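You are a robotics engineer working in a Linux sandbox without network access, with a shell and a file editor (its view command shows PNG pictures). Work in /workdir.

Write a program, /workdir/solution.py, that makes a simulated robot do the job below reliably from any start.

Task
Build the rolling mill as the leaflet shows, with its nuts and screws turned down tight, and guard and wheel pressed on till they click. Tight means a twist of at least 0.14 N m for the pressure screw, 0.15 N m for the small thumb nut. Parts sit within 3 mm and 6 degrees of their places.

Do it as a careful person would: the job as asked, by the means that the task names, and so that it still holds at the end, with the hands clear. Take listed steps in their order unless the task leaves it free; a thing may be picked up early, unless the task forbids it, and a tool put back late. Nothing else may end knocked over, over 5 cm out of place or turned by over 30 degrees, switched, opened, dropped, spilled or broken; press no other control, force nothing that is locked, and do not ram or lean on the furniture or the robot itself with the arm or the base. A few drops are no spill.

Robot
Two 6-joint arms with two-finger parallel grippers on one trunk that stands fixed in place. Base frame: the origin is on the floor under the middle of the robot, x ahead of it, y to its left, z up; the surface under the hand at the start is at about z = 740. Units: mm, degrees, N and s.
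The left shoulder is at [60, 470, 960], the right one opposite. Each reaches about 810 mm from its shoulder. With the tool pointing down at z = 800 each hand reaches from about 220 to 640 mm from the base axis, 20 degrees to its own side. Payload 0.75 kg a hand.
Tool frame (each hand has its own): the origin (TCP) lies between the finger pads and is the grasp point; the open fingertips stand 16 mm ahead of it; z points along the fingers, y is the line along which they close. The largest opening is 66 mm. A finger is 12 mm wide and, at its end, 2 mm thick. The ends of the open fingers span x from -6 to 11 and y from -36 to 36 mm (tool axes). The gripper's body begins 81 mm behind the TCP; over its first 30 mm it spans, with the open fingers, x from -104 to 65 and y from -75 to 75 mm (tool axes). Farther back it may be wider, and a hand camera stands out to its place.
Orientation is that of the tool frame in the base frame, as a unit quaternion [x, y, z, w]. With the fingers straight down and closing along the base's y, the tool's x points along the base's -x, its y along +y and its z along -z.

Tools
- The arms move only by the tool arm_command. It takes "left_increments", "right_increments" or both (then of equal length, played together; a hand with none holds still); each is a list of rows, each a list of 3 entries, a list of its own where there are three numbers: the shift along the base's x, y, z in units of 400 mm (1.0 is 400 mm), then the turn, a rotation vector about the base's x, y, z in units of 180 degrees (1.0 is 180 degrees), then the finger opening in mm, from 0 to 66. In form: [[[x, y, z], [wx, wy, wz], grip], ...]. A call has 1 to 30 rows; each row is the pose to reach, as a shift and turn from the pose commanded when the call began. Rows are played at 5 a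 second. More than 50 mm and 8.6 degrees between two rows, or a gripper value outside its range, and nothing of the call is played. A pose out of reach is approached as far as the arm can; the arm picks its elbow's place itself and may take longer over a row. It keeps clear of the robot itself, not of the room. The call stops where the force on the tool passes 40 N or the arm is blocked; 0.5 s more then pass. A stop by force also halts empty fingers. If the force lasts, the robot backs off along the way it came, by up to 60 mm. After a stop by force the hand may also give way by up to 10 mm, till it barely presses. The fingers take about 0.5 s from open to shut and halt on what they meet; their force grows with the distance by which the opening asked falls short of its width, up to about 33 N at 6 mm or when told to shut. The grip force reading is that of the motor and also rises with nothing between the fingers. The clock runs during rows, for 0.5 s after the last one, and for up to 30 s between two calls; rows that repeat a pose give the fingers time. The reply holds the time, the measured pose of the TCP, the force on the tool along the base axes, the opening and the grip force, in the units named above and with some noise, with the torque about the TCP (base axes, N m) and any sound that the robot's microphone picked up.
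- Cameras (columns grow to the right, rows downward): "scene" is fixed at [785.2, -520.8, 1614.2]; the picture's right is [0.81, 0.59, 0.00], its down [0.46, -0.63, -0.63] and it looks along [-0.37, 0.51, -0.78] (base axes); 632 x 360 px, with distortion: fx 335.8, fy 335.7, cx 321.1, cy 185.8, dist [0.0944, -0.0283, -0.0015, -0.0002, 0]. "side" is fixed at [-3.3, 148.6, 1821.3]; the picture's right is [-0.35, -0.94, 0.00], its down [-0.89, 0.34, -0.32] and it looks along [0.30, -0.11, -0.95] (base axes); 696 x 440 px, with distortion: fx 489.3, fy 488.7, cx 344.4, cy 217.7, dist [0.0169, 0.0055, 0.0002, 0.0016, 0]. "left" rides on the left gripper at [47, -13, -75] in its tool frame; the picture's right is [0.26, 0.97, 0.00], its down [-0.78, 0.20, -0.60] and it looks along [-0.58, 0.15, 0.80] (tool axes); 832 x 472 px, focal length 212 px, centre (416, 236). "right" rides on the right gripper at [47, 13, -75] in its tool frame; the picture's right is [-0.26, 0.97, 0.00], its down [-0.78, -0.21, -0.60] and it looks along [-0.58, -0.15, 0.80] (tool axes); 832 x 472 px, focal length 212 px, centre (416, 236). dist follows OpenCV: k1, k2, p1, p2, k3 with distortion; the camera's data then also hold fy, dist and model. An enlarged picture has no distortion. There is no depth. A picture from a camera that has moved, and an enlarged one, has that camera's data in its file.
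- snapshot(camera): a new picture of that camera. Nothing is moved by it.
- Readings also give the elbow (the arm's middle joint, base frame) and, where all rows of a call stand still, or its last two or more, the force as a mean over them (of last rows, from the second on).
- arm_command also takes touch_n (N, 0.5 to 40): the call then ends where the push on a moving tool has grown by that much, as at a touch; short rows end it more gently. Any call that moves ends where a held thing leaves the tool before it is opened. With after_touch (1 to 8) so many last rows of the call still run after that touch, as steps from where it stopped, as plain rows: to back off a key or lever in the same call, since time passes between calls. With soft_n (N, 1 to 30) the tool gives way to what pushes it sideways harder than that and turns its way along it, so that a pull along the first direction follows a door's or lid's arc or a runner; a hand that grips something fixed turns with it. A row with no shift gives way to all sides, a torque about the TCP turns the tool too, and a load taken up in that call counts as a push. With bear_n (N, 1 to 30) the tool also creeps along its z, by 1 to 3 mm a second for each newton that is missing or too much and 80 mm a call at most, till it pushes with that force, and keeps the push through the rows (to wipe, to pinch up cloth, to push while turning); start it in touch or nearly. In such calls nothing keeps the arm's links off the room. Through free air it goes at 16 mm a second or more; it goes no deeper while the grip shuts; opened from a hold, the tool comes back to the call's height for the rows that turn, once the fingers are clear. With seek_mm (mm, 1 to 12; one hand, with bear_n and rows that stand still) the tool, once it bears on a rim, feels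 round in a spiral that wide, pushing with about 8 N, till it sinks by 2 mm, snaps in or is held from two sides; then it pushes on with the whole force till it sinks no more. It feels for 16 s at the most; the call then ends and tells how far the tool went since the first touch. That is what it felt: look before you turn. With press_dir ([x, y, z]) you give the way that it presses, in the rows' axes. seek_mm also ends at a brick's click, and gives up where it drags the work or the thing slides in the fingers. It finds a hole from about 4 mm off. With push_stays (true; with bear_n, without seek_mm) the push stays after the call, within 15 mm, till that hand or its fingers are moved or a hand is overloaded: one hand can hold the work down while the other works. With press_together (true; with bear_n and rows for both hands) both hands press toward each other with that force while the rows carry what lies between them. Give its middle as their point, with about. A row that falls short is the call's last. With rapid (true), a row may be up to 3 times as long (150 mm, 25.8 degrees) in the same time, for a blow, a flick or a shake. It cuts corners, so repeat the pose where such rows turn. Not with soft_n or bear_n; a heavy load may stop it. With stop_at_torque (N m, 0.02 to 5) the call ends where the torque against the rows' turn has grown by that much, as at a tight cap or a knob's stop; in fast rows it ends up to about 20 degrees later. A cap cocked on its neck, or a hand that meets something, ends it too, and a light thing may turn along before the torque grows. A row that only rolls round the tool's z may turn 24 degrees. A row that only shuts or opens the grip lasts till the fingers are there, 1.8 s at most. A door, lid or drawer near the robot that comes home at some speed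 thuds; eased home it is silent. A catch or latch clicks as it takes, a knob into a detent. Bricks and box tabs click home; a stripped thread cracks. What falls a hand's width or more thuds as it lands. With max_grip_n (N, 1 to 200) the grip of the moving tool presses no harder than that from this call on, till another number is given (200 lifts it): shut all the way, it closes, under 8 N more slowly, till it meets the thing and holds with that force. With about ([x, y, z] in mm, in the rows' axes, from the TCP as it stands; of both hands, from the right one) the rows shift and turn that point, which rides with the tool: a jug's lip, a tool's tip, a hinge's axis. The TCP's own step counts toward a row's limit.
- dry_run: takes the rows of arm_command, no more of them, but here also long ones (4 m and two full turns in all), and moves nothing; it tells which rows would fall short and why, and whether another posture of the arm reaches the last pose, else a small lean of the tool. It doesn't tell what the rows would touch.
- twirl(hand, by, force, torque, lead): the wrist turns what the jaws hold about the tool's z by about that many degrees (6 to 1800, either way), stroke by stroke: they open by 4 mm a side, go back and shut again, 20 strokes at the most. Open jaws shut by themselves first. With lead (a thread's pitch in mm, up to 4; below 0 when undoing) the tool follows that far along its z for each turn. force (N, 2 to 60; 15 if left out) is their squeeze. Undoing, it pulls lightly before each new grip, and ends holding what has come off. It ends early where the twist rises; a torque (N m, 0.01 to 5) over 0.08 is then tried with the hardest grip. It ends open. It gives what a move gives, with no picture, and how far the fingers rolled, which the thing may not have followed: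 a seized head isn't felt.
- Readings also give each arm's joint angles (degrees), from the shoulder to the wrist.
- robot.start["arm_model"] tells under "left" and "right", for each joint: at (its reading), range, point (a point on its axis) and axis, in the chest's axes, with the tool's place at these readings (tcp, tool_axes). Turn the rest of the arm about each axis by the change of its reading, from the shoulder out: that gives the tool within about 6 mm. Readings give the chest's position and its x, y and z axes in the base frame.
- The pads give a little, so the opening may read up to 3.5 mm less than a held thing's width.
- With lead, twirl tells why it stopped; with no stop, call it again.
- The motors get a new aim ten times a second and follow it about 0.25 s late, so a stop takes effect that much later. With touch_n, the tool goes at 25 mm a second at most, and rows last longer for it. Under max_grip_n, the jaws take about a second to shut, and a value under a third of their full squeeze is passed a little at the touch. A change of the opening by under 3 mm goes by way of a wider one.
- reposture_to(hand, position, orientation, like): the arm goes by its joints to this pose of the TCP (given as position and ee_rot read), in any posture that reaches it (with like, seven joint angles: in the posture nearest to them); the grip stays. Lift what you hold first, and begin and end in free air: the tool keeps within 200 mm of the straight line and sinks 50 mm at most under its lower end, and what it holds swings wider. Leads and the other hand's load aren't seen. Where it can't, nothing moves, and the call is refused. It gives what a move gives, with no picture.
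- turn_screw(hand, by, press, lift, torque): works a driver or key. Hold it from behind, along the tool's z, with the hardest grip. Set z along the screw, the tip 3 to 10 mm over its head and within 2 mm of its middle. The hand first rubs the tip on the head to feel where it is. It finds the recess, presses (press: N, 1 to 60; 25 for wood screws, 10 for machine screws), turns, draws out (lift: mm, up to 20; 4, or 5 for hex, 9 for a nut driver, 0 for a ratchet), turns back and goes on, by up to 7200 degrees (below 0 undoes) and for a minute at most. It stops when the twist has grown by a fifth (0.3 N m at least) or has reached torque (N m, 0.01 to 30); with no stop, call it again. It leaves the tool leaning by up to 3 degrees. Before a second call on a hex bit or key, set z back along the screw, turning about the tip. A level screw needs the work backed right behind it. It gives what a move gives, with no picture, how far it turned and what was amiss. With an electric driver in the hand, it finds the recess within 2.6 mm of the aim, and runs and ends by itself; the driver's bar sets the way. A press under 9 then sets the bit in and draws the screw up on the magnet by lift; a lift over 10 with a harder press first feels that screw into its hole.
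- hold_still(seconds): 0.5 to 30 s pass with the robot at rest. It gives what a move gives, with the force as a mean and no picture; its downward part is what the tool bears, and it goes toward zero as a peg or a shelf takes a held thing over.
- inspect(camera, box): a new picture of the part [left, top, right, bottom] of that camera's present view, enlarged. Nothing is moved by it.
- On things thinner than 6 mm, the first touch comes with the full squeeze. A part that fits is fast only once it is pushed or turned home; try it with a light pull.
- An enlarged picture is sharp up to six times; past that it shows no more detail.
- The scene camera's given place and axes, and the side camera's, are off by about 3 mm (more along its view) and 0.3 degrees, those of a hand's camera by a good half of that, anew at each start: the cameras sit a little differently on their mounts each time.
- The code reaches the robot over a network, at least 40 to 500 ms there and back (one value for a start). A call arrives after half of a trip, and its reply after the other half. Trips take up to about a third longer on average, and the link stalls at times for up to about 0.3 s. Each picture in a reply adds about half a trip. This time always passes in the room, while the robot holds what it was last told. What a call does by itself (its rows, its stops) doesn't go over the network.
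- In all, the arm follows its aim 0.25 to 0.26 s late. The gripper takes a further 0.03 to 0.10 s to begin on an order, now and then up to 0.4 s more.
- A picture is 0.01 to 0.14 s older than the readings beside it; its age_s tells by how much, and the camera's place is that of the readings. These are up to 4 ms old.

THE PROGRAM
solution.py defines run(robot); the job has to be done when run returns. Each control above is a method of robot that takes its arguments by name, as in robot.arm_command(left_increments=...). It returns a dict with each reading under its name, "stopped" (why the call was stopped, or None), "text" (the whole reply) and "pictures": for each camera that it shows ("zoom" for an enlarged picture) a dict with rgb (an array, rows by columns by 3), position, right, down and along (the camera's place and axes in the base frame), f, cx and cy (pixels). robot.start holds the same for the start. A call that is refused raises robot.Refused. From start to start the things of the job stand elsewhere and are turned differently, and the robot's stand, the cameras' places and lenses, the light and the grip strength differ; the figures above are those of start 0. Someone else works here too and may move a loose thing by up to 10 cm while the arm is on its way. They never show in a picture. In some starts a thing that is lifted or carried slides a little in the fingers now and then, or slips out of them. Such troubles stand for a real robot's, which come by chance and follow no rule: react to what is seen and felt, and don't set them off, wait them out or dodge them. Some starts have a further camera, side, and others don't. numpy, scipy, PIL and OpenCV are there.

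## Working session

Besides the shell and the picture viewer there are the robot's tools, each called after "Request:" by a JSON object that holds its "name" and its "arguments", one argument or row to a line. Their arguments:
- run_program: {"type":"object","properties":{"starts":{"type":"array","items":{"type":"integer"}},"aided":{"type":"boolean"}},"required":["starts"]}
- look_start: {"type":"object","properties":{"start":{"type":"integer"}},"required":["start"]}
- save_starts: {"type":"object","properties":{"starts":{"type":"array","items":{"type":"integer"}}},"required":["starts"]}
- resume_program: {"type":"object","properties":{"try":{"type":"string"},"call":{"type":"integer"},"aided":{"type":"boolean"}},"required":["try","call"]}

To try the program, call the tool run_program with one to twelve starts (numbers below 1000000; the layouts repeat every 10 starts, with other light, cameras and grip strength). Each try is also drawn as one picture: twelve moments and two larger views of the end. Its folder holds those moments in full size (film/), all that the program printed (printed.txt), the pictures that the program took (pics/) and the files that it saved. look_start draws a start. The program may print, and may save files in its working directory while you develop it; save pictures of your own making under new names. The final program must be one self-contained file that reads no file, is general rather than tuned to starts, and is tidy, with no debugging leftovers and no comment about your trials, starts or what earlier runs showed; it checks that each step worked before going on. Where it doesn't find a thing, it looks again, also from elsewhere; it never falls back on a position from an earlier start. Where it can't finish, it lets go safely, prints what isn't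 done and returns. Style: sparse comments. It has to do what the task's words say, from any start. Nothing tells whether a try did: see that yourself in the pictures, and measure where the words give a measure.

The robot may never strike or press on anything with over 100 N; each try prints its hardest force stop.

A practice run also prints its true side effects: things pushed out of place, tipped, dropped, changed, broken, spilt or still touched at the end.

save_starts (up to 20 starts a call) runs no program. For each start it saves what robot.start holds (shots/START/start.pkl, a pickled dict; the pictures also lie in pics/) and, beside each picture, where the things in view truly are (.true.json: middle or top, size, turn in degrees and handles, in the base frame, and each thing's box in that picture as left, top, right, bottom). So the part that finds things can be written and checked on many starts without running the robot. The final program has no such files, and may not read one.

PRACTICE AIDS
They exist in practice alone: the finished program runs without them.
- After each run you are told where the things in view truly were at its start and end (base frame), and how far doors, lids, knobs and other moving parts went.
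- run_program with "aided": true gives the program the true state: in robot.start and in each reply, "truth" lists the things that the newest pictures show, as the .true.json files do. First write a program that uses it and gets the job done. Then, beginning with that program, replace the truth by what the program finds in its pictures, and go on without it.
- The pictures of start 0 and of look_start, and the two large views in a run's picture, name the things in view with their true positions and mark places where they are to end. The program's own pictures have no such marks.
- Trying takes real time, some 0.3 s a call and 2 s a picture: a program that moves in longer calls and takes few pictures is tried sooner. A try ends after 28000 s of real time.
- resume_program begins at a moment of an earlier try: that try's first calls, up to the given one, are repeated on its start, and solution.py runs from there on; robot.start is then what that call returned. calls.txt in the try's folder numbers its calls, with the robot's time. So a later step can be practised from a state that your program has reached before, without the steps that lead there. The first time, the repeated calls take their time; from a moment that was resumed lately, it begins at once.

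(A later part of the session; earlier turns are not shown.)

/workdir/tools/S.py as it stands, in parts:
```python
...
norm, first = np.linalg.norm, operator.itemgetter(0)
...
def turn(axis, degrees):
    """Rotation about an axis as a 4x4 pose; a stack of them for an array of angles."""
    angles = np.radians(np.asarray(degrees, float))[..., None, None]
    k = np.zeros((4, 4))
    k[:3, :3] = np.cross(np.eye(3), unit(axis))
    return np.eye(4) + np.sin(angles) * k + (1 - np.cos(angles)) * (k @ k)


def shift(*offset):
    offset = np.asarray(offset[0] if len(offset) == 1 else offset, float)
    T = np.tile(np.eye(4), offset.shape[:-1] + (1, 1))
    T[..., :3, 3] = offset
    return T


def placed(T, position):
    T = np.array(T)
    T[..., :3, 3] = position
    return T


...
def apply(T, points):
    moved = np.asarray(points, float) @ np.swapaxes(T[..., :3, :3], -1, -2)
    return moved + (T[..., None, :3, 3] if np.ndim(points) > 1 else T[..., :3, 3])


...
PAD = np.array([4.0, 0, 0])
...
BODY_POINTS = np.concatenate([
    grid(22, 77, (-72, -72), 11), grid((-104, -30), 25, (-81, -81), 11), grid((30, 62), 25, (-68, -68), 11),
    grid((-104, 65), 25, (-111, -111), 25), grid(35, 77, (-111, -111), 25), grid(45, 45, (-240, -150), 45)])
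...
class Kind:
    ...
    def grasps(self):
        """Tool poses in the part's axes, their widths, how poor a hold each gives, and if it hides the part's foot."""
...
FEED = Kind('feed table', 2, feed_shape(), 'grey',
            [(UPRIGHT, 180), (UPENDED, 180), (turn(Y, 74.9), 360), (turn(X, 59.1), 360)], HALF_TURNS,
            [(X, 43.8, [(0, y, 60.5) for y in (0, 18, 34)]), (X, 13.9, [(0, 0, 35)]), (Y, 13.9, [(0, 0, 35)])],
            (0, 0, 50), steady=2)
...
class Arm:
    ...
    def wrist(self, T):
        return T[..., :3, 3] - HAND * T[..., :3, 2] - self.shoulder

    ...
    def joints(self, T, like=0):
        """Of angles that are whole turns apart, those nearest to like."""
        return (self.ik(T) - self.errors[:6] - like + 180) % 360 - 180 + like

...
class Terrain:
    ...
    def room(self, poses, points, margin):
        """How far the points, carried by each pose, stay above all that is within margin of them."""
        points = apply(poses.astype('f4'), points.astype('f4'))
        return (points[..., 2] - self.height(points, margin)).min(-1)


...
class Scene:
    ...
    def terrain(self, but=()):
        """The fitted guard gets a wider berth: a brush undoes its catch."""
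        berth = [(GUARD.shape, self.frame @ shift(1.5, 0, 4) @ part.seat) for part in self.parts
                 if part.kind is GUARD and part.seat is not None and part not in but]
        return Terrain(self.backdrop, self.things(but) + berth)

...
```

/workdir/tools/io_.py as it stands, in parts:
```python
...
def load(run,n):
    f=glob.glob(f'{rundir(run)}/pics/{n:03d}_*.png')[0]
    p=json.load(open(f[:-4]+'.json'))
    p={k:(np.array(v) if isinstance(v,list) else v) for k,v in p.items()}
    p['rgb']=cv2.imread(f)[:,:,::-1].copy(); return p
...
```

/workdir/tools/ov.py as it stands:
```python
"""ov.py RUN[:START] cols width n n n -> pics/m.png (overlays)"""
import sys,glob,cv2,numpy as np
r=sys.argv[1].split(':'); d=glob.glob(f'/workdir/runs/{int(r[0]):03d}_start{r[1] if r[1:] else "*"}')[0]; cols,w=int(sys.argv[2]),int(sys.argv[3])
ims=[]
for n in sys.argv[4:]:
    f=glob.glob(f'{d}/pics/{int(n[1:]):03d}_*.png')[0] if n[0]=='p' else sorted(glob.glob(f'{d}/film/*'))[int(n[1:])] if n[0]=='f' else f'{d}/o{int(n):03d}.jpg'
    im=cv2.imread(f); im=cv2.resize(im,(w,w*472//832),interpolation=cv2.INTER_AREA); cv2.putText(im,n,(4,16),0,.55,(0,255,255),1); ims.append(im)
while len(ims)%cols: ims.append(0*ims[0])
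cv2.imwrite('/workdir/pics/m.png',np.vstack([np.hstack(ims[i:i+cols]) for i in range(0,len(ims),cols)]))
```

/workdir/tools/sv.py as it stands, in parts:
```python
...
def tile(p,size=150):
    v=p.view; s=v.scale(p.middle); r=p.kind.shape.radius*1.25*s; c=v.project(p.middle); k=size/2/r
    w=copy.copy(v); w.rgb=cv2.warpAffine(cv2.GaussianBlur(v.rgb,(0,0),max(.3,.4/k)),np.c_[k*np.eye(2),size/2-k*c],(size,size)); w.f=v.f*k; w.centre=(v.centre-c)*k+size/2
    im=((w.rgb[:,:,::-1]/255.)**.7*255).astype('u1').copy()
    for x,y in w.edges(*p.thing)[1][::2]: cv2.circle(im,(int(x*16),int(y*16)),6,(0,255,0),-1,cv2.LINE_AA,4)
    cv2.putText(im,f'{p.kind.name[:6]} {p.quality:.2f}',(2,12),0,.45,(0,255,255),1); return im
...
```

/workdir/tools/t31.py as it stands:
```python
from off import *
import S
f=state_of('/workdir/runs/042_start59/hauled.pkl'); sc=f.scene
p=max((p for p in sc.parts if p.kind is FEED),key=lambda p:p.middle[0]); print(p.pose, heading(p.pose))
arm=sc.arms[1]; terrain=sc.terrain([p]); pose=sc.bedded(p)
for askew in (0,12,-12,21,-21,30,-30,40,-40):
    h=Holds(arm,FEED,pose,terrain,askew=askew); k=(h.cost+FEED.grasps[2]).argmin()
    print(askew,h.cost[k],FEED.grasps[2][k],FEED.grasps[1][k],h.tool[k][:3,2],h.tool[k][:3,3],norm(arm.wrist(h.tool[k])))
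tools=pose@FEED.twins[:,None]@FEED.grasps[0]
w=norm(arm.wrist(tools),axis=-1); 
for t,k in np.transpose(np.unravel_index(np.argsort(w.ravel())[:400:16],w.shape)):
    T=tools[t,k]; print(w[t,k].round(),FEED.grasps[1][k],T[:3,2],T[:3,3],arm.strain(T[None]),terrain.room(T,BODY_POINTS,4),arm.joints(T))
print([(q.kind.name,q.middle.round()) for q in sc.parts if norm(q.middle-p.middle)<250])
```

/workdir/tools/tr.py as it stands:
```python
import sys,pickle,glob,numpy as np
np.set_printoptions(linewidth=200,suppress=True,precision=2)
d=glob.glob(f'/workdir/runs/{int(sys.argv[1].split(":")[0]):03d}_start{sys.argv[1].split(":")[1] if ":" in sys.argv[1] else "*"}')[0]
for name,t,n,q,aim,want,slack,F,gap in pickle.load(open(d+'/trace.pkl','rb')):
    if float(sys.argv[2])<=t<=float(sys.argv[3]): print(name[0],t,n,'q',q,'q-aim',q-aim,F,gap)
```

```bash
cd /workdir/tools && cat >> t31.py <<'E'
print('----')
for askew in (0,-8,-12,-16,-21,-30,12):
    T=tools.reshape(-1,4,4); wd=np.tile(FEED.grasps[1],2); poor=np.tile(FEED.grasps[2],2)
    T=placed(turn(Z,askew)@T,apply(T,PAD))@shift(-PAD)
    ok=(norm(arm.wrist(T),axis=-1)<600)&(wd>40); T=T[ok]; poor=poor[ok]
    q=arm.joints(T); room=terrain.room(T,BODY_POINTS,5); w=norm(arm.wrist(T),axis=-1)
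    sc_=np.minimum.reduce([room/3,69.5-q[:,1],(600-w)/2])
    for k in np.argsort(-sc_)[:4]: print(askew,'room',room[k].round(1),'q',q[k].round(0),'w',w[k].round(),'poor',poor[k].round(1),T[k,:3,2],T[k,:3,3], T[k,:3,0])
E
python3 t31.py | sed -n '/----/,$p'; python3 ov.py 2>/dev/null; cd ..; ls runs/042_start59 | head -20
```

```text
----
0 room 0.0 q [ 16.  62.  44.  32.  44. 130.] w 581.0 poor 6.6 [ 0.42  0.49 -0.77] [ 701.88 -212.86  812.04] [0.5  0.58 0.64]
0 room -1.8 q [ 16.  62.  44.  32.  44. 130.] w 582.0 poor 3.2 [ 0.42  0.49 -0.77] [ 702.71 -211.89  810.51] [0.5  0.58 0.64]
0 room -3.1 q [ 16.  63.  43.  31.  44. 130.] w 583.0 poor 2.6 [ 0.42  0.49 -0.77] [ 703.54 -210.92  808.97] [0.5  0.58 0.64]
0 room -4.5 q [ 16.  68.  36.  42.  39. -57.] w 592.0 poor 1.7 [ 0.5   0.58 -0.65] [ 726.31 -184.5   815.25] [-0.42 -0.49 -0.76]
-8 room 2.6 q [ 19.  68.  35.  32.  34. -42.] w 594.0 poor 4.9 [ 0.57  0.5  -0.65] [ 735.34 -174.59  819.04] [-0.49 -0.43 -0.76]
-8 room 1.5 q [ 19.  69.  33.  32.  34. -41.] w 595.0 poor 3.0 [ 0.57  0.5  -0.65] [ 736.33 -173.43  817.74] [-0.49 -0.43 -0.76]
-8 room 0.1 q [ 19.  71.  30.  31.  35. -40.] w 598.0 poor 1.8 [ 0.57  0.5  -0.65] [ 738.31 -171.12  815.15] [-0.49 -0.43 -0.76]
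-8 room -5.3 q [ 18.  64.  37.  22.  43. -34.] w 591.0 poor 3.3 [ 0.48  0.42 -0.77] [ 715.82 -197.36  818.6 ] [-0.58 -0.51 -0.64]
-12 room 1.7 q [ 20.  67.  38.  28.  30. -35.] w 590.0 poor 4.9 [ 0.61  0.46 -0.65] [ 735.45 -174.73  819.04] [-0.52 -0.39 -0.76]
-12 room 2.5 q [ 19.  67.  29.  12.  56. 158.] w 599.0 poor 6.7 [ 0.39  0.3  -0.87] [ 702.81 -210.68  814.4 ] [0.69 0.53 0.5 ]
-12 room 1.0 q [ 20.  69.  34.  27.  31. -33.] w 594.0 poor 1.8 [ 0.61  0.46 -0.65] [ 738.43 -171.26  815.15] [-0.52 -0.39 -0.76]
-12 room 0.8 q [ 20.  67.  37.  28.  31. -35.] w 592.0 poor 3.0 [ 0.61  0.46 -0.65] [ 736.44 -173.57  817.74] [-0.52 -0.39 -0.76]
-16 room 4.6 q [ 21.  65.  40.  22.  27. -27.] w 588.0 poor 4.9 [ 0.64  0.42 -0.65] [ 735.55 -174.88  819.04] [-0.54 -0.35 -0.76]
-16 room 4.0 q [ 21.  66.  39.  22.  28. -26.] w 589.0 poor 3.0 [ 0.64  0.42 -0.65] [ 736.55 -173.72  817.74] [-0.54 -0.35 -0.76]
-16 room 2.1 q [ 21.  68.  37.  21.  28. -25.] w 592.0 poor 1.8 [ 0.64  0.42 -0.65] [ 738.53 -171.41  815.15] [-0.54 -0.35 -0.76]
-16 room 1.2 q [ 20.  66.  31.   9.  54. 163.] w 597.0 poor 6.7 [ 0.41  0.27 -0.87] [ 702.67 -210.49  814.4 ] [0.73 0.48 0.5 ]
-21 room 42.3 q [ 23.  68.  42.  25.  12. -26.] w 585.0 poor 2.0 [ 0.76  0.41 -0.5 ] [ 748.52 -159.81  811.9 ] [-0.45 -0.24 -0.86]
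-21 room 1.6 q [ 22.  65.  41.  12.  25. -14.] w 586.0 poor 4.9 [ 0.67  0.36 -0.65] [ 735.67 -175.07  819.04] [-0.57 -0.3  -0.76]
-21 room 1.2 q [ 21.  65.  33.   6.  53. 171.] w 595.0 poor 6.7 [ 0.43  0.24 -0.87] [ 702.52 -210.23  814.4 ] [0.77 0.41 0.5 ]
-21 room 7.6 q [22. 69. 28.  7. 44. -9.] w 600.0 poor 2.7 [ 0.56  0.3  -0.77] [ 727.96 -184.29  818.5 ] [-0.68 -0.36 -0.64]
-30 room 34.3 q [24. 65. 42. -9. 25. 12.] w 585.0 poor 4.9 [ 0.72  0.25 -0.65] [ 735.83 -175.45  819.04] [-0.61 -0.21 -0.76]
-30 room 33.0 q [24. 65. 41. -8. 25. 12.] w 587.0 poor 3.0 [ 0.72  0.25 -0.65] [ 736.82 -174.29  817.74] [-0.61 -0.21 -0.76]
-30 room 12.3 q [ 25.  64.  48. -32.   9.  36.] w 575.0 poor 4.4 [ 0.81  0.29 -0.5 ] [ 741.9  -167.96  817.95] [-0.48 -0.16 -0.86]
-30 room 11.3 q [ 25.  65.  47. -31.  10.  35.] w 577.0 poor 3.3 [ 0.81  0.29 -0.5 ] [ 743.03 -166.65  816.95] [-0.48 -0.16 -0.86]
12 room 9.2 q [ 12.  67.  38.  50.  49. 107.] w 590.0 poor 5.7 [ 0.36  0.67 -0.65] [ 708.65 -205.84  813.14] [0.31 0.57 0.76]
12 room 9.0 q [ 13.  68.  37.  50.  50. 107.] w 592.0 poor 3.7 [ 0.36  0.67 -0.65] [ 709.64 -204.68  811.84] [0.31 0.57 0.76]
12 room 15.8 q [ 14.  69.  29.  35.  58. 120.] w 599.0 poor 6.6 [ 0.31  0.56 -0.77] [ 702.41 -213.23  812.04] [0.37 0.67 0.64]
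12 room -0.7 q [ 13.  69.  34.  49.  50. 108.] w 594.0 poor 2.3 [ 0.36  0.67 -0.65] [ 711.62 -202.36  809.25] [0.31 0.57 0.76]
calls.txt
end.pkl
failed9.pkl
film
film.png
hauled.pkl
log.txt
o001.jpg
o002.jpg
o003.jpg
o004.jpg
o005.jpg
o006.jpg
o007.jpg
o008.jpg
o009.jpg
o010.jpg
o011.jpg
o012.jpg
o013.jpg
```

```bash
cd /workdir && G='creep\|righted\|home' W=210 tools/P 42 59 540 668
```

```text
pick left half bearing [420.46 427.64 757.29] cost 0.00 1.29 3.19 tilt 0.62 open 37.00 25 askew 0 lead 86.14
 gap 24.60 [0.9 1.8 6.9]
 held half bearing 0.88 0.61 [0.28 -0.36 -0.34 -0.64 -0.82 -0.23] 24.60 [-9.03 -0.83 8.07]
 [o078] frame 0.81 0.38 [0.13 -0.09 0.16 -0.09 -0.58 -0.75]
 [o079] [o080] engage half bearing (0, 0) depth 9 early 12.00
 within half bearing in 9.23 short 11.77 < 14.40 aside 0.87 [0.8 0.25 11.77] [1.3 -2.2 4.1] False
 held half bearing 0.88 0.48 [0.14 -0.82 0.06 -0.11 0.04 0.09] 24.60 [-9.02 -0.77 8.16]
 [o081] within half bearing in 9.32 short 11.68 < 14.40 aside 0.84 [0.76 0.29 11.68] [1.3 -2.2 4.1] False
 within half bearing in 8.84 short 12.16 < 15.00 aside 1.48 [0.73 1.24 12.17] [-9.1 10. -4.8] False
 within half bearing in 8.84 short 12.16 < 16.50 aside 1.48 [0.73 1.24 12.17] [-9.1 10. -4.8] False
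 frame 0.75 0.58 [0.14 -0.15 0.16 -0.23 -0.62 -0.19]
 [o082] [o083] [o084]gauge half bearing [0.58 0.83 0.83 0.84 0.84 0.84 0.46] 0.89 [1.5 -5.38 0.06 -0.53 -0.5 9.54] ray 23.04
 frame 0.72 0.26 [0.14 -0.48 0.16 0.44 -0.37 -0.76]
 [o085] [o086] [o087]gauge half bearing [0.25 0.31 0.87 0.87 0.67 0.28 0.29] 0.76 [1.33 -6.32 -0.16 -0.55 -0.3 10.2] ray 58.49
 frame 0.79 0.39 [0.12 0. 0.3 -0.13 -0.77 -0.1]
 [o088] [o089] [o090]gauge half bearing [0.37 0.39 0.89 0.89 0.89 0.25 0.23] 0.93 [1.01 -6.32 -0.09 -0.74 -0.44 10.01] ray 45.51
 frame 0.73 0.48 [0.24 0.18 0.2 -0.29 -0.9 0.35]
 [o091] [o092] [o093]gauge half bearing [0.37 0.32 0.9 0.9 0.9 0.36 0.26] 0.89 [0.83 -6.1 0.1 -0.85 0. 9.76] ray 41.26
UNSEAT half bearing
TROUBLE the half bearing is not in its place
route half bearing 3.19 right seat 652.90
 examine half bearing 0.84 [0.89 0.89 0.74] [-0.25 0.24 -0.03 1.07 1.8 0.24]
 [o094]pick right half bearing [461.39 96.32 851.55] cost 0.02 1.61 1.55 tilt 39.28 open 37.00 25 askew 0 lead 20.51
 gap 24.60 [-7. -8.9 3.]
 held half bearing 0.84 0.87 [-0.18 -0.12 0.1 -0.1 -1.06 -0.03] 24.60 [-11.28 -1.14 19.91]
 [o095] frame 0.79 0.21 [-0.12 0.11 0.18 0.24 -0.56 0.75]
 [o096] [o097] engage half bearing (0, 0) depth 9 early 9.00
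 within half bearing in 8.14 short 12.86 < 14.40 aside 0.83 [0.45 0.74 12.85] [2.6 5.1 4.2] False
 held half bearing 0.82 0.69 [-0.12 -0. 0.21 0.15 0.04 -0.2] 24.60 [-11.13 -1.13 19.71]
 [o098] within half bearing in 8.09 short 12.91 < 14.40 aside 0.61 [0.26 0.59 12.91] [2.6 5.1 4.2] False
 within half bearing in 9.23 short 11.77 < 12.00 aside 0.54 [0.06 0.56 11.77] [2.6 4.2 4.7] False
 within half bearing in 9.23 short 11.77 < 13.50 aside 0.54 [0.06 0.56 11.77] [2.6 4.2 4.7] False
 frame 0.62 0.31 [-0.23 -0.07 0.17 1.08 -1.45 0.69]
 [o099] [o100] [o101]gauge half bearing [0.5 0.85 0.86 0.86 0.38 0.39 0.4] 0.87 [-1.03 -6.19 -0.06 0.14 -0. 9.84] ray 51.31
 frame 0.77 0.52 [0.19 -0.13 0.08 0.05 -0.74 0.3]
 [o102] [o103] [o104]gauge half bearing [0.3 0.5 0.84 0.84 0.27 0.28 0.38] 0.86 [-1.23 -5.73 -0.04 0.25 -0.02 9.46] ray 49.30
 frame 0.66 0.38 [-0.26 0.14 -0.02 0.17 -0.05 0.43]
 [o105] [o106] [o107]gauge half bearing [0.26 0.31 0.84 0.84 0.63 0.25 0.24] 0.87 [-1.39 -6.2 -0.16 -0.78 0.18 9.85] ray 56.26
 frame 0.67 0.52 [-0.11 0.15 0.09 0.41 -0.32 0.96]
 [o108] [o109] [o110]gauge half bearing [0.44 0.9 0.9 0.9 0.9 0.45 0.39] 0.91 [-0.97 -6.51 -0.1 -0.5 0.09 9.08] ray 25.13
UNSEAT half bearing
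TROUBLE the half bearing is not in its place
route half bearing 4.72 left seat 780.90
 settle [0.12 0.1 -0.05 -1.34 -2.34 0.31] [0.11 0.1 -0.04 -1.35 -2.23 -0.29] 843.80
 examine half bearing 0.86 [0.87 0.96 0.99] [-0.06 -0.54 -0.03 -0.37 0.48 -1.82]
 [o111]pick left half bearing [460.36 95.84 849.42] cost 1.41 2.90 1.68 tilt 21.98 open 37.00 25 askew 0 lead 19.55
 gap 24.60 [0.9 -1. -1.4]
 held half bearing 0.93 0.76 [0.09 0.47 -0.2 -0.37 -0.77 0.87] 24.60 [17.63 -0.82 14.59]
 [o112] frame 0.86 0.42 [0.09 -0.28 0.1 -0. 0.05 -0.6]
 [o113] [o114] engage half bearing (0, 0) depth 9 early 9.00
 within half bearing in 10.17 short 10.83 < 14.40 aside 0.78 [-0.38 0.69 10.83] [3.5 -2.8 4.9] False
 held half bearing 0.89 0.77 [-0.18 -0.37 0.11 0.16 -0.1 -0.42] 24.60 [17.84 -0.94 14.18]
 [o115] within half bearing in 9.72 short 11.28 < 14.40 aside 0.92 [-0.42 0.82 11.28] [3.5 -2.8 4.9] False
 within half bearing in 12.80 short 8.20 < 12.00 aside 1.30 [-0.55 1.18 8.2] [-1.6 1. 3.6] False
 within half bearing in 12.80 short 8.20 < 13.50 aside 1.30 [-0.55 1.18 8.2] [-1.6 1. 3.6] False
 frame 0.84 0.51 [-0.06 -0.4 -0.09 0.2 -0. -0.12]
 [o116] [o117] [o118]gauge half bearing [0.9 0.61 0.51 0.37 0.41 0.41 0.29] 0.73 [0.3 -0.06 -0.08 -0.2 -0.27 -0.5] ray 45.73
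DONE 7 half bearing 871.80
route feed table 1.86 left seat 871.80
```

```bash
cd /workdir && G='righted\|home' W=210 tools/P 42 59 858 905;  G='righted\|home' W=210 tools/P 42 59 1047 1095
```

```text
route yoke 7.35 right seat 1108.20
 examine yoke 0.66 [0.71 0.87 0. 1.] [-1.16 -0.39 -0.11 3.86 -2.98 -6.48]
 [o151] examine yoke 0.65 [0.78 0.7 0. 0.99] [1.16 0.46 0.06 -0.12 -0.95 -0.1]
 [o152] examine yoke 0.70 [0.76 0.85 0. 1.] [0.47 0.14 0.01 -0.29 1.27 0.25]
 [o153] spot red [590.78 -166.76 750.] None
pick right yoke [675.97 -329.21 747.38] cost 2.53 2.07 0.66 tilt 29.85 open 32.00 20 askew 0 lead 46.45
 creep [-0.08 -0.05 -0.29 1.18 -0.89 1.05] [-15.4 -3.4 4.2]
 creep [0.01 0.19 0.11 -0.82 -0.31 0.06] [-15.4 -3. 4.4]
 creep [0.53 -0.43 -0.15 3.15 1.35 5.] [-15.9 -3.4 8.4]
 creep [0.26 -0.7 -0.36 3.62 1.15 10.77] [-12.5 -3.3 12.1]
 creep [0.05 -0.62 -0.05 3.7 1.3 10.87] [-2.5 -0.7 13.3]
 creep [-0.03 -0.52 0.17 3.58 1.18 10.86] [-0.9 -0.6 13.4]
 creep [-0.03 -0.04 0.3 2.29 1.04 10.83] [12.5 2.1 14.7]
 creep [-0.28 -0.22 0.48 2.03 0.82 10.95] [21.8 3.8 17.3]
TROUBLE the hand met something by the yoke
 settle [-2.32 5.04 1.78 -18.06 -4.27 -22.04] [-0.29 0.51 0.32 -1.89 -0.33 -1.11] 1136.00
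route yoke 8.26 right seat 1136.00
lost yoke [675.97 -329.21 747.38]
TROUBLE the yoke is not where it was
 spot grey [578.13 -627.11 750.] None
 spot grey [612.51 -325.49 750.] None
 spot grey [781.63 -83.16 750.] None
 spot grey [900.6 -623.76 750.] None
 spot dark [615.12 -323.8 750.] None
 spot grey [797.03 -74.1 750.] None
 spot grey [577.87 -620.98 750.] None
 spot grey [617.24 -323.23 750.] None
 spot dark [617.24 -323.23 750.] None
 spot grey [402.49 -579.68 750.] None
route nut 9.55 right [366. -18. 740.] 1310.00
 examine nut 0.88 [0.91 0.94 0. 1.] [2.62 -4.08 -0.46 0.53 -0.9 -8.08]
 [o180] spot dark [330.97 -318.78 750.] None
pick right nut [403.06 -357.12 744.4] cost 0.00 1.12 0.09 tilt 5.32 open 34.30 22.30 askew 0 lead 69.76
 creep [0.07 -0.33 0.08 0.8 -0.61 0.75] [2.7 0.7 3.8]
 creep [0.24 -0.14 -0.14 0.51 0.54 1.01] [0.6 0.4 2.4]
 creep [0.21 -0.03 -0.23 0.06 0.24 1.] [3.6 2.3 5.6]
 creep [0.18 0.08 -0.22 -0.19 0.25 0.18] [1.7 1.8 4.6]
 gap 22.00 [-1. 1.8 4.2]
 held nut 0.80 0.71 [0.21 6.93 -0.01 0.4 -0.99 -2.87] 22.00 [3.58 -1.11 19.24]
 [o181]STOP right 1439.50 stopped in row 7 (right hand): the arm was blocked (hand on something outside); the commanded pose is now the measured one [-5.4 -8.3 -1.]
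 creep [-0.14 -0.56 -3.5 7.74 -4.39 1.67] [11.2 3.6 -3.]
 creep [0.58 -0.21 -5.8 15.66 -8.81 3.03] [27.5 16.2 -5.5]
 creep [2.2 1.78 0.01 2.12 0.8 12.64] [18.8 9.3 -1.2]
 creep [1.94 1.54 -0.55 1.07 1.33 12.78] [-4.2 -23.8 11.5]
 creep [1.74 1.22 -0.95 1.15 0.89 13.11] [-9.2 -31.5 13.]
 creep [1.26 0.53 -1.18 2.28 0.46 13.6] [-8.1 -32.3 18.]
STOP right 1446.30 stopped in row 1 (right hand): the force on the tool passed its limit at 40 N (the readings are from after the stop); the commanded pose is now the measured one [2.4 1.8 3.9]
set down nut [0.06 1.06 -28.72 26.11 -17.14 26.45] [2.4 1.8 3.9]
TROUBLE something is in the way of putting the nut down
 settle [1.4 -1.11 -0.6 3.63 5.29 13.57] [1.26 -0.92 -0.18 2.74 4.19 12.46] 1449.20
 held nut 0.78 0.71 [0.18 -0.1 -0.02 -0.25 -0.04 0.44] 22.00 [3.31 -1.17 19.68]
 [o182] creep [-0.18 0.17 0.08 -0.53 -0.88 -1.25] [4.1 5. 2.4]
 creep [-0.18 0.17 -0.02 -0.45 -0.98 -0.86] [0. -0.2 4.]
set down nut [-0.06 0.14 0.09 0.09 -0.63 0.33] [2.8 3.6 8.5]
 examine nut 0.73 [0.76 0.93 0. 1.] [1.35 2.28 0.58 0.34 -0.22 0.24]
 [o183]route nut 2.67 left seat 1415.40
 examine nut 0.85 [0.86 0.97 0. 1.] [-1.16 -2.76 0.11 -0.28 0.77 -0.82]
 [o184] examine nut 0.78 [0.79 0.99 0.01 1.] [0.75 0.5 -0.21 3.43 -1.06 -4.32]
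 [o185] spot grey [331.46 -215.01 750.] None
 spot brass [366.93 -253.33 750.] ('nut', (0.5435826507848124), ([367.53, -259.31, 752.63]))
pick left nut [438.12 -66.09 755.85] cost 0.30 1.09 0.77 tilt 30.24 open 34.30 22.30 askew 0 lead 107.50
 creep [0.04 0.2 -0.07 -0.93 -0.51 -1.53] [-11. 18.8 4.4]
 creep [-0.05 0.11 0.15 -0.24 -0.23 -0.92] [-10.8 19.5 4.8]
```

```bash
cd /workdir && python3 tools/ov.py 42:59 3 520 84 93 110 151 153 154 180 181 182; python3 tools/tr.py 42:59 1425 1450; G='creep\|righted\|home' W=210 tools/P 42 59 905 935
```

```text
r 1425.5 2 q [ 18.18  28.69 112.94   1.24  43.8  -22.82] q-aim [-0.05  0.06  0.09  0.08 -0.03 -0.12] [1.7 1.8 4.6] 34.0
r 1426.5 1 q [ 18.15  28.77 112.93   1.24  43.83 -22.7 ] q-aim [-0.08  0.14  0.09  0.07  0.   -0.  ] [-1.   1.8  4.2] 22.0
r 1428.5 7 q [ 18.11  22.81 112.39   1.26  50.12 -22.81] q-aim [-0.12  2.11  0.87  0.07 -0.35 -0.07] [-2.7 -0.7 -7.9] 22.0
r 1433.1 20 q [51.27 51.62 61.36 11.62 68.75 77.41] q-aim [-0.28  0.43 -0.07 -0.22  0.28 -0.05] [3.8 4.  3.7] 22.0
r 1437.5 12 q [53.9  55.93 53.42  5.39 76.46 12.52] q-aim [-0.32  0.3   0.99  0.22 -0.13  0.11] [-15.2 -19.9   1.4] 22.0
r 1439.5 12 q [51.48 55.5  54.3   0.88 74.8  -8.17] q-aim [-5.44  4.61 -4.17  1.97  4.89 39.19] [-5.4 -8.3 -1. ] 22.0
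r 1440.4 2 q [ 51.36  55.45  54.44   0.24  74.31 -10.21] q-aim [-0.94  1.16 -0.46 -0.22  0.39  2.98] [11.2  3.6 -3. ] 22.0
r 1441.4 2 q [ 50.79  55.28  54.85   0.75  73.49 -14.28] q-aim [-2.48  1.8  -0.71 -0.54  0.15  5.72] [27.5 16.2 -5.5] 22.0
r 1442.6 3 q [ 52.34  53.89  56.04   2.82  73.31 -24.9 ] q-aim [-2.33  1.2  -0.21 -0.15  0.37  2.46] [18.8  9.3 -1.2] 22.0
r 1443.6 2 q [ 52.58  53.89  56.01   2.5   73.4  -23.99] q-aim [-2.51 -1.48 -0.18  0.17  0.39  1.85] [ -4.2 -23.8  11.5] 22.0
r 1444.6 2 q [ 52.68  53.76  56.21   2.15  73.3  -23.37] q-aim [-2.74 -2.11  0.07  0.5   0.27  1.58] [ -9.2 -31.5  13. ] 22.0
r 1445.7 2 q [ 52.88  53.78  56.07   1.29  73.39 -22.64] q-aim [-2.84 -2.62  0.05  0.19  0.36  1.86] [ -8.1 -32.3  18. ] 22.0
r 1446.3 2 q [ 52.75  53.81  55.98   1.3   73.56 -23.34] q-aim [-3.19 -3.12  0.03  0.37  0.52  1.21] [2.4 1.8 3.9] 22.0
r 1448.5 8 q [ 52.79  49.68  53.32   1.28  78.56 -22.69] q-aim [ 0.03  2.07 -0.23 -0.01 -0.12  0.61] [-2.4 -4.  -7.8] 22.0
 spot grey [588.6 -332.23 750.] ('yoke', (0.6613157828077544), ([585.52, -333.26, 746.96]))
 spot dark [496.67 -630.11 750.] None
 spot dark [336.21 -491.97 750.] None
 spot copper [488.6 -160.6 750.] None
route yoke 13.20 right [498. -498. 740.] 1162.00
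 examine yoke 0.72 [0.76 0.91 0. 1.] [0.05 0.45 0.28 -1.92 4.6 -5.37]
 [o154] examine nut 0.77 [0.78 0.97 0. 1.] [-0.34 -0.02 -0.71 2.07 -3.24 -6.2]
 [o155]pick right yoke [585.12 -331.82 747.77] cost 0.00 1.44 0.11 tilt 9.76 open 32.00 20 askew 0 lead 47.20
 gap 19.50 [-15.8 -3.3 3.9]
 held yoke 0.76 0.75 [0.41 -0.04 -0.39 0.02 -1.06 0.33] 19.50 [-11.82 -1.12 23.76]
 [o156]set down yoke [0.16 0.19 -0.59 -1.57 -0.09 -1.06] [-5.3 -0.3 8.4]
 examine yoke 0.65 [0.68 0.9 0. 1.] [-0.36 -0.4 -0.12 -0.87 -0.66 -0.09]
 [o157]route yoke 3.39 right seat 1198.60
```

View /workdir/pics/m.png

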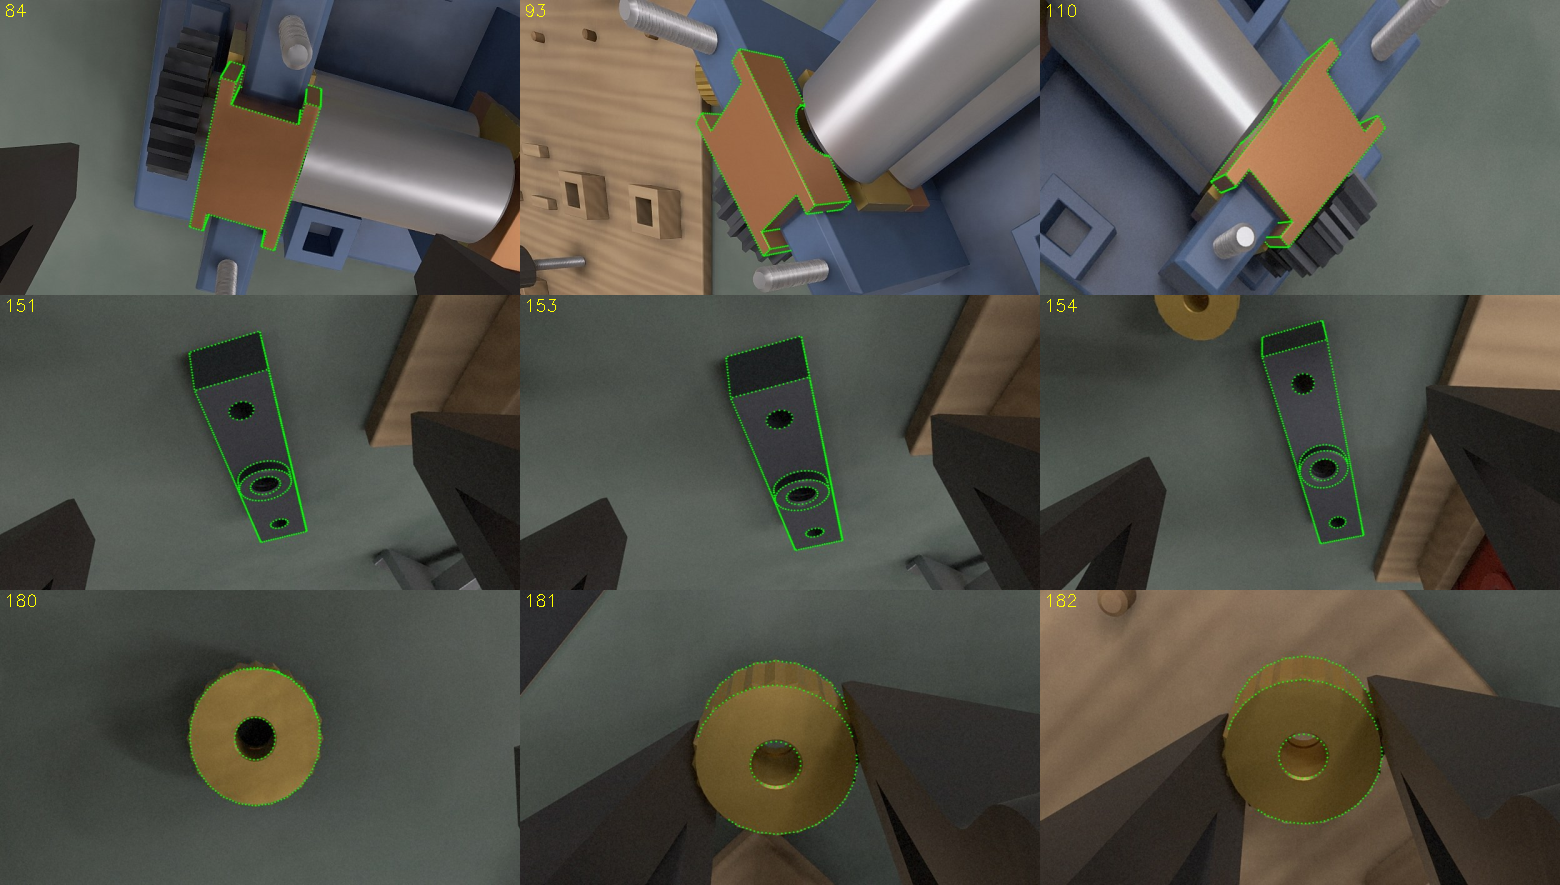

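```bash
cd /workdir && G='creep\|righted\|home' W=210 tools/P 42 58 1026 1080; sed -n 1,431p runs/042_start60/log.txt | awk '{print $1,$2}' | sort | uniq -c | sort -rn | head; grep -n "missing\|SAVED" runs/042_start60/log.txt | cut -c1-900; grep -n "def alike" -A8 src/00_head.py
```

```text
DONE 14 nut 1672.20
route nut 3.53 right seat 1553.80
 examine nut 0.82 [0.82 0.99 0. 1.] [7.74 -9.69 0.79 0.66 -1.1 -4.74]
 [o158] spot grey [282.1 -353.87 750.] None
 spot dark [280.66 -141.99 750.] None
pick right nut [323.67 -341.76 749.63] cost 0.00 1.21 2.32 tilt 19.59 open 34.30 22.30 askew 0 lead 43.06
 gap 21.90 [3. 1.7 3.4]
 held nut 0.89 0.72 [0.01 1.02 0.01 -0.7 -0.49 1.04] 21.90 [-3.18 -0.39 19.23]
 [o159] frame 0.94 0.01 [-0.03 0.01 0.12 -1.13 -1.25 2.36]
 [o160] [o161] engage nut (0, 0) depth 6.50 early 0.00
 within nut in 3.29 short 9.71 < 8.90 aside 1.57 [0.96 1.25 9.7] [5.2 6.7 7.8] False
 within nut in 6.88 short 6.12 < 8.90 aside 1.38 [1.25 -0.6 6.12] [0.6 -1.9 4.8] False
 held nut 0.95 0.70 [0.04 10.26 0.03 0.71 -0.15 1.24] 21.90 [-1.35 -0.55 21.22]
 [o162] held nut 0.95 0.76 [0.08 0.91 0.04 0.17 -0.02 -0.14] 21.90 [-1.07 -0.58 21.13]
 [o163]TROUBLE the nut cannot be fitted as it is held
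 held nut 0.95 0.78 [0.12 -0.19 0.06 -0.22 -0.02 0.05] 21.90 [-1.31 -0.62 21.17]
 [o164]set down nut [0.27 0.19 -0.41 1.42 1.78 -1.05] [-9.9 -10.2 5.3]
 examine nut 0.91 [0.94 0.93 0. 1.] [0.33 3.95 0.37 -0.68 -1.16 -1.47]
 [o165]route nut 1.52 left seat 1677.30
 examine nut 0.86 [0.86 0.99 0. 1.] [-0.94 -1.82 0.09 -0.73 -0.48 3.04]
 [o166]pick left nut [306.02 -41.76 748.07] cost 0.10 1.12 0.30 tilt 17.68 open 34.30 22.30 askew 0 lead 88.72
 gap 21.60 [-8.4 20.6 4.4]
 held nut 0.85 0.77 [-0.08 -1.22 0.05 0.13 -1.32 0.22] 21.60 [8.01 -1.25 22.21]
 [o167]    159 rec False
     97 spot grey
     52 spot dark
     38 rec True
     19 spot brass
     16 spot red
     14 spot copper
      5 righted nut
      5 note right
      5 note left
429:missing ['pressure screw'] [('long ', [512.0, 312.0, 774.0], 0.58, 999), ('short', [573.0, 325.0, 777.0], 0.6, 999), ('feed ', [500.0, -153.0, 780.0], 0.79, 999), ('feed ', [446.0, -403.0, 778.0], 0.77, 999), ('guard', [598.0, 53.0, 796.0], 0.69, 12), ('wheel', [575.0, -303.0, 795.0], 0.67, 31), ('yoke', [450.0, -263.0, 761.0], 0.81, 56), ('yoke', [450.0, -316.0, 762.0], 0.78, 85), ('press', [319.0, -258.0, 775.0], 0.9, 999), ('press', [299.0, -179.0, 769.0], 0.4, 999), ('doubl', [336.0, 487.0, 762.0], 0.82, 999), ('doubl', [309.0, 309.0, 762.0], 0.76, 999), ('half ', [447.0, 383.0, 754.0], 0.88, 60), ('half ', [374.0, 382.0, 754.0], 0.84, 58), ('half ', [333.0, 248.0, 757.0], 0.83, 61), ('half ', [313.0, 90.0, 753.0], 0.68, 56), ('nut', [373.0, -444.0, 753.0], 0.83, 38), ('nut', [393.0, -57.0, 752.0], 0.83, 55), ('nut', [390.0, -185.0, 754.0], 0.8, 38), ('nut', [365.0, -345.0, 757.0
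430:SAVED surveyed clock 480.70 call 337
473:SAVED hauled clock 587.60 call 392
1539:SAVED end clock 2543.00 call 1565
76:def alike(A, B):
77-    """Whether two attitudes differ by less than about 22 degrees."""
78-    return (A[..., :3, :3] * B[..., :3, :3]).sum((-1, -2)) > 2.85
79-
80-
81-def heading(T):
82-    return np.degrees(np.arctan2(T[1, 0], T[0, 0]))
83-
84-
```

```bash
cd /workdir && G='creep\|righted\|home\|rec ' W=210 tools/P 42 60 1356 1400; grep -n "spot.*screw" runs/042_start60/log.txt runs/040_start50/log.txt | cut -c1-170 | head -30; python3 - <<'E'
import glob,json
o={}
for f in glob.glob('/workdir/shots/0/pics/*.true.json'):
    j=json.load(open(f)); j=j['things'] if isinstance(j,dict) and 'things' in j else j
    for t in j: o[(t['name'],tuple(t['centre']))]=t
for k in o: print(k)
E
```

```text
DONE 16 nut 2113.40
route pressure screw 2.55 right seat 1997.70
 examine pressure screw 0.11 [0.28 0.72 0.54 1.] [1.43 -2.51 -3.75 -6.01 3.51 -8.29]
 [o172]lost pressure screw [289.13 -350.74 756.87]
TROUBLE the pressure screw is not where it was
 settle [-0.15 -1.66 0.26 -0.27 0.05 3.29] [-0.35 -1.61 0.11 3.83 -0.85 5.91] 2128.80
 spot grey [288.24 -409.66 750.] None
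 spot grey [288.25 -267.72 750.] None
 spot grey [288.24 -334.68 750.] None
 spot dark [288.24 -409.66 750.] None
 spot dark [288.25 -267.72 750.] None
 spot dark [288.24 -334.68 750.] None
 spot grey [287.44 -330.37 750.] None
 spot grey [391. -648.26 750.] None
 spot grey [291.46 -440.71 750.] None
 spot dark [287.44 -330.37 750.] None
 spot grey [330.07 -151.61 750.] ('pressure screw', (0.5143197158795029), ([318.17, -149.56, 763.37]))
 hunt pressure screw [[159.12608203828478, -480.7369743306155, 842.0], [171.12608203828478, -372.7369743306155, 870.0], [243.12608203828478, -388.7369743306155, 874.0]] [(0.96, 0.2), (0.96, 0.18), (0.96, 0.16),
rummage pressure screw 0.20 [0.2 0.98 0.99] [[-0.9 -0.43 -0.1 -302.11] [0.41 -0.89 0.18 392.49] [-0.16 0.12 0.98 78.85]]
 [o173] [o174] [o175] [o176]route pressure screw 3.04 left seat 2161.10
 examine pressure screw 0.61 [0.73 0.78 0.05 1.] [-18.36 14.36 88.68 -13.22 0.15 -2.61]
 [o177]pick left pressure screw [302.24 -150.17 769.55] cost 0.55 1.10 1.50 tilt 39.32 open 41.40 29.40 askew 0 lead inf
runs/042_start60/log.txt:25: spot grey [ 314.85 -257.6 750. ] ('pressure screw', np.float64(0.8993083641115949), array([ 318.33, -258.11, 768.05]))
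runs/042_start60/log.txt:212: spot grey [ 292.67 -209.02 750. ] ('pressure screw', np.float64(0.4034681904300718), array([ 300.05, -175.23, 773.19]))
runs/042_start60/log.txt:926: spot grey [665.42 -16.66 750. ] ('pressure screw', np.float64(0.414662967088922), array([669.27, 20.11, 765.62]))
runs/042_start60/log.txt:1279: spot dark [ 289.51 -374.74 750. ] ('pressure screw', np.float64(0.5030351876092235), array([ 287.89, -350.85, 754.93]))
runs/042_start60/log.txt:1385: spot grey [ 330.07 -151.61 750. ] ('pressure screw', np.float64(0.5143197158795029), array([ 318.17, -149.56, 763.37]))
runs/040_start50/log.txt:21: spot grey [ 316.28 -255.61 750. ] ('pressure screw', np.float64(0.9046678040383191), array([ 320.11, -255.99, 767.9 ]))
runs/040_start50/log.txt:442: spot grey [ 326.99 -181.42 750. ] ('pressure screw', np.float64(0.7123571752662575), array([ 304.55, -150.28, 768.3 ]))
('mill frame', (461.0, 80.0, 810.0))
('long roller', (509.0, 310.0, 773.0))
('short roller', (572.0, 324.0, 773.0))
('half bearing', (308.0, 93.0, 748.0))
('double bearing', (305.0, 309.0, 756.0))
('half bearing', (443.0, 380.0, 757.0))
('feed table', (491.0, -158.0, 782.0))
('cheek yoke', (440.0, -267.0, 766.0))
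('half bearing', (329.0, 247.0, 753.0))
('double bearing', (334.0, 489.0, 756.0))
('half bearing', (371.0, 380.0, 757.0))
('feed table', (438.0, -407.0, 773.0))
('cheek yoke', (440.0, -319.0, 766.0))
('pressure screw', (313.0, -259.0, 770.0))
('small thumb nut', (382.0, -188.0, 756.0))
('small thumb nut', (364.0, -448.0, 747.0))
```

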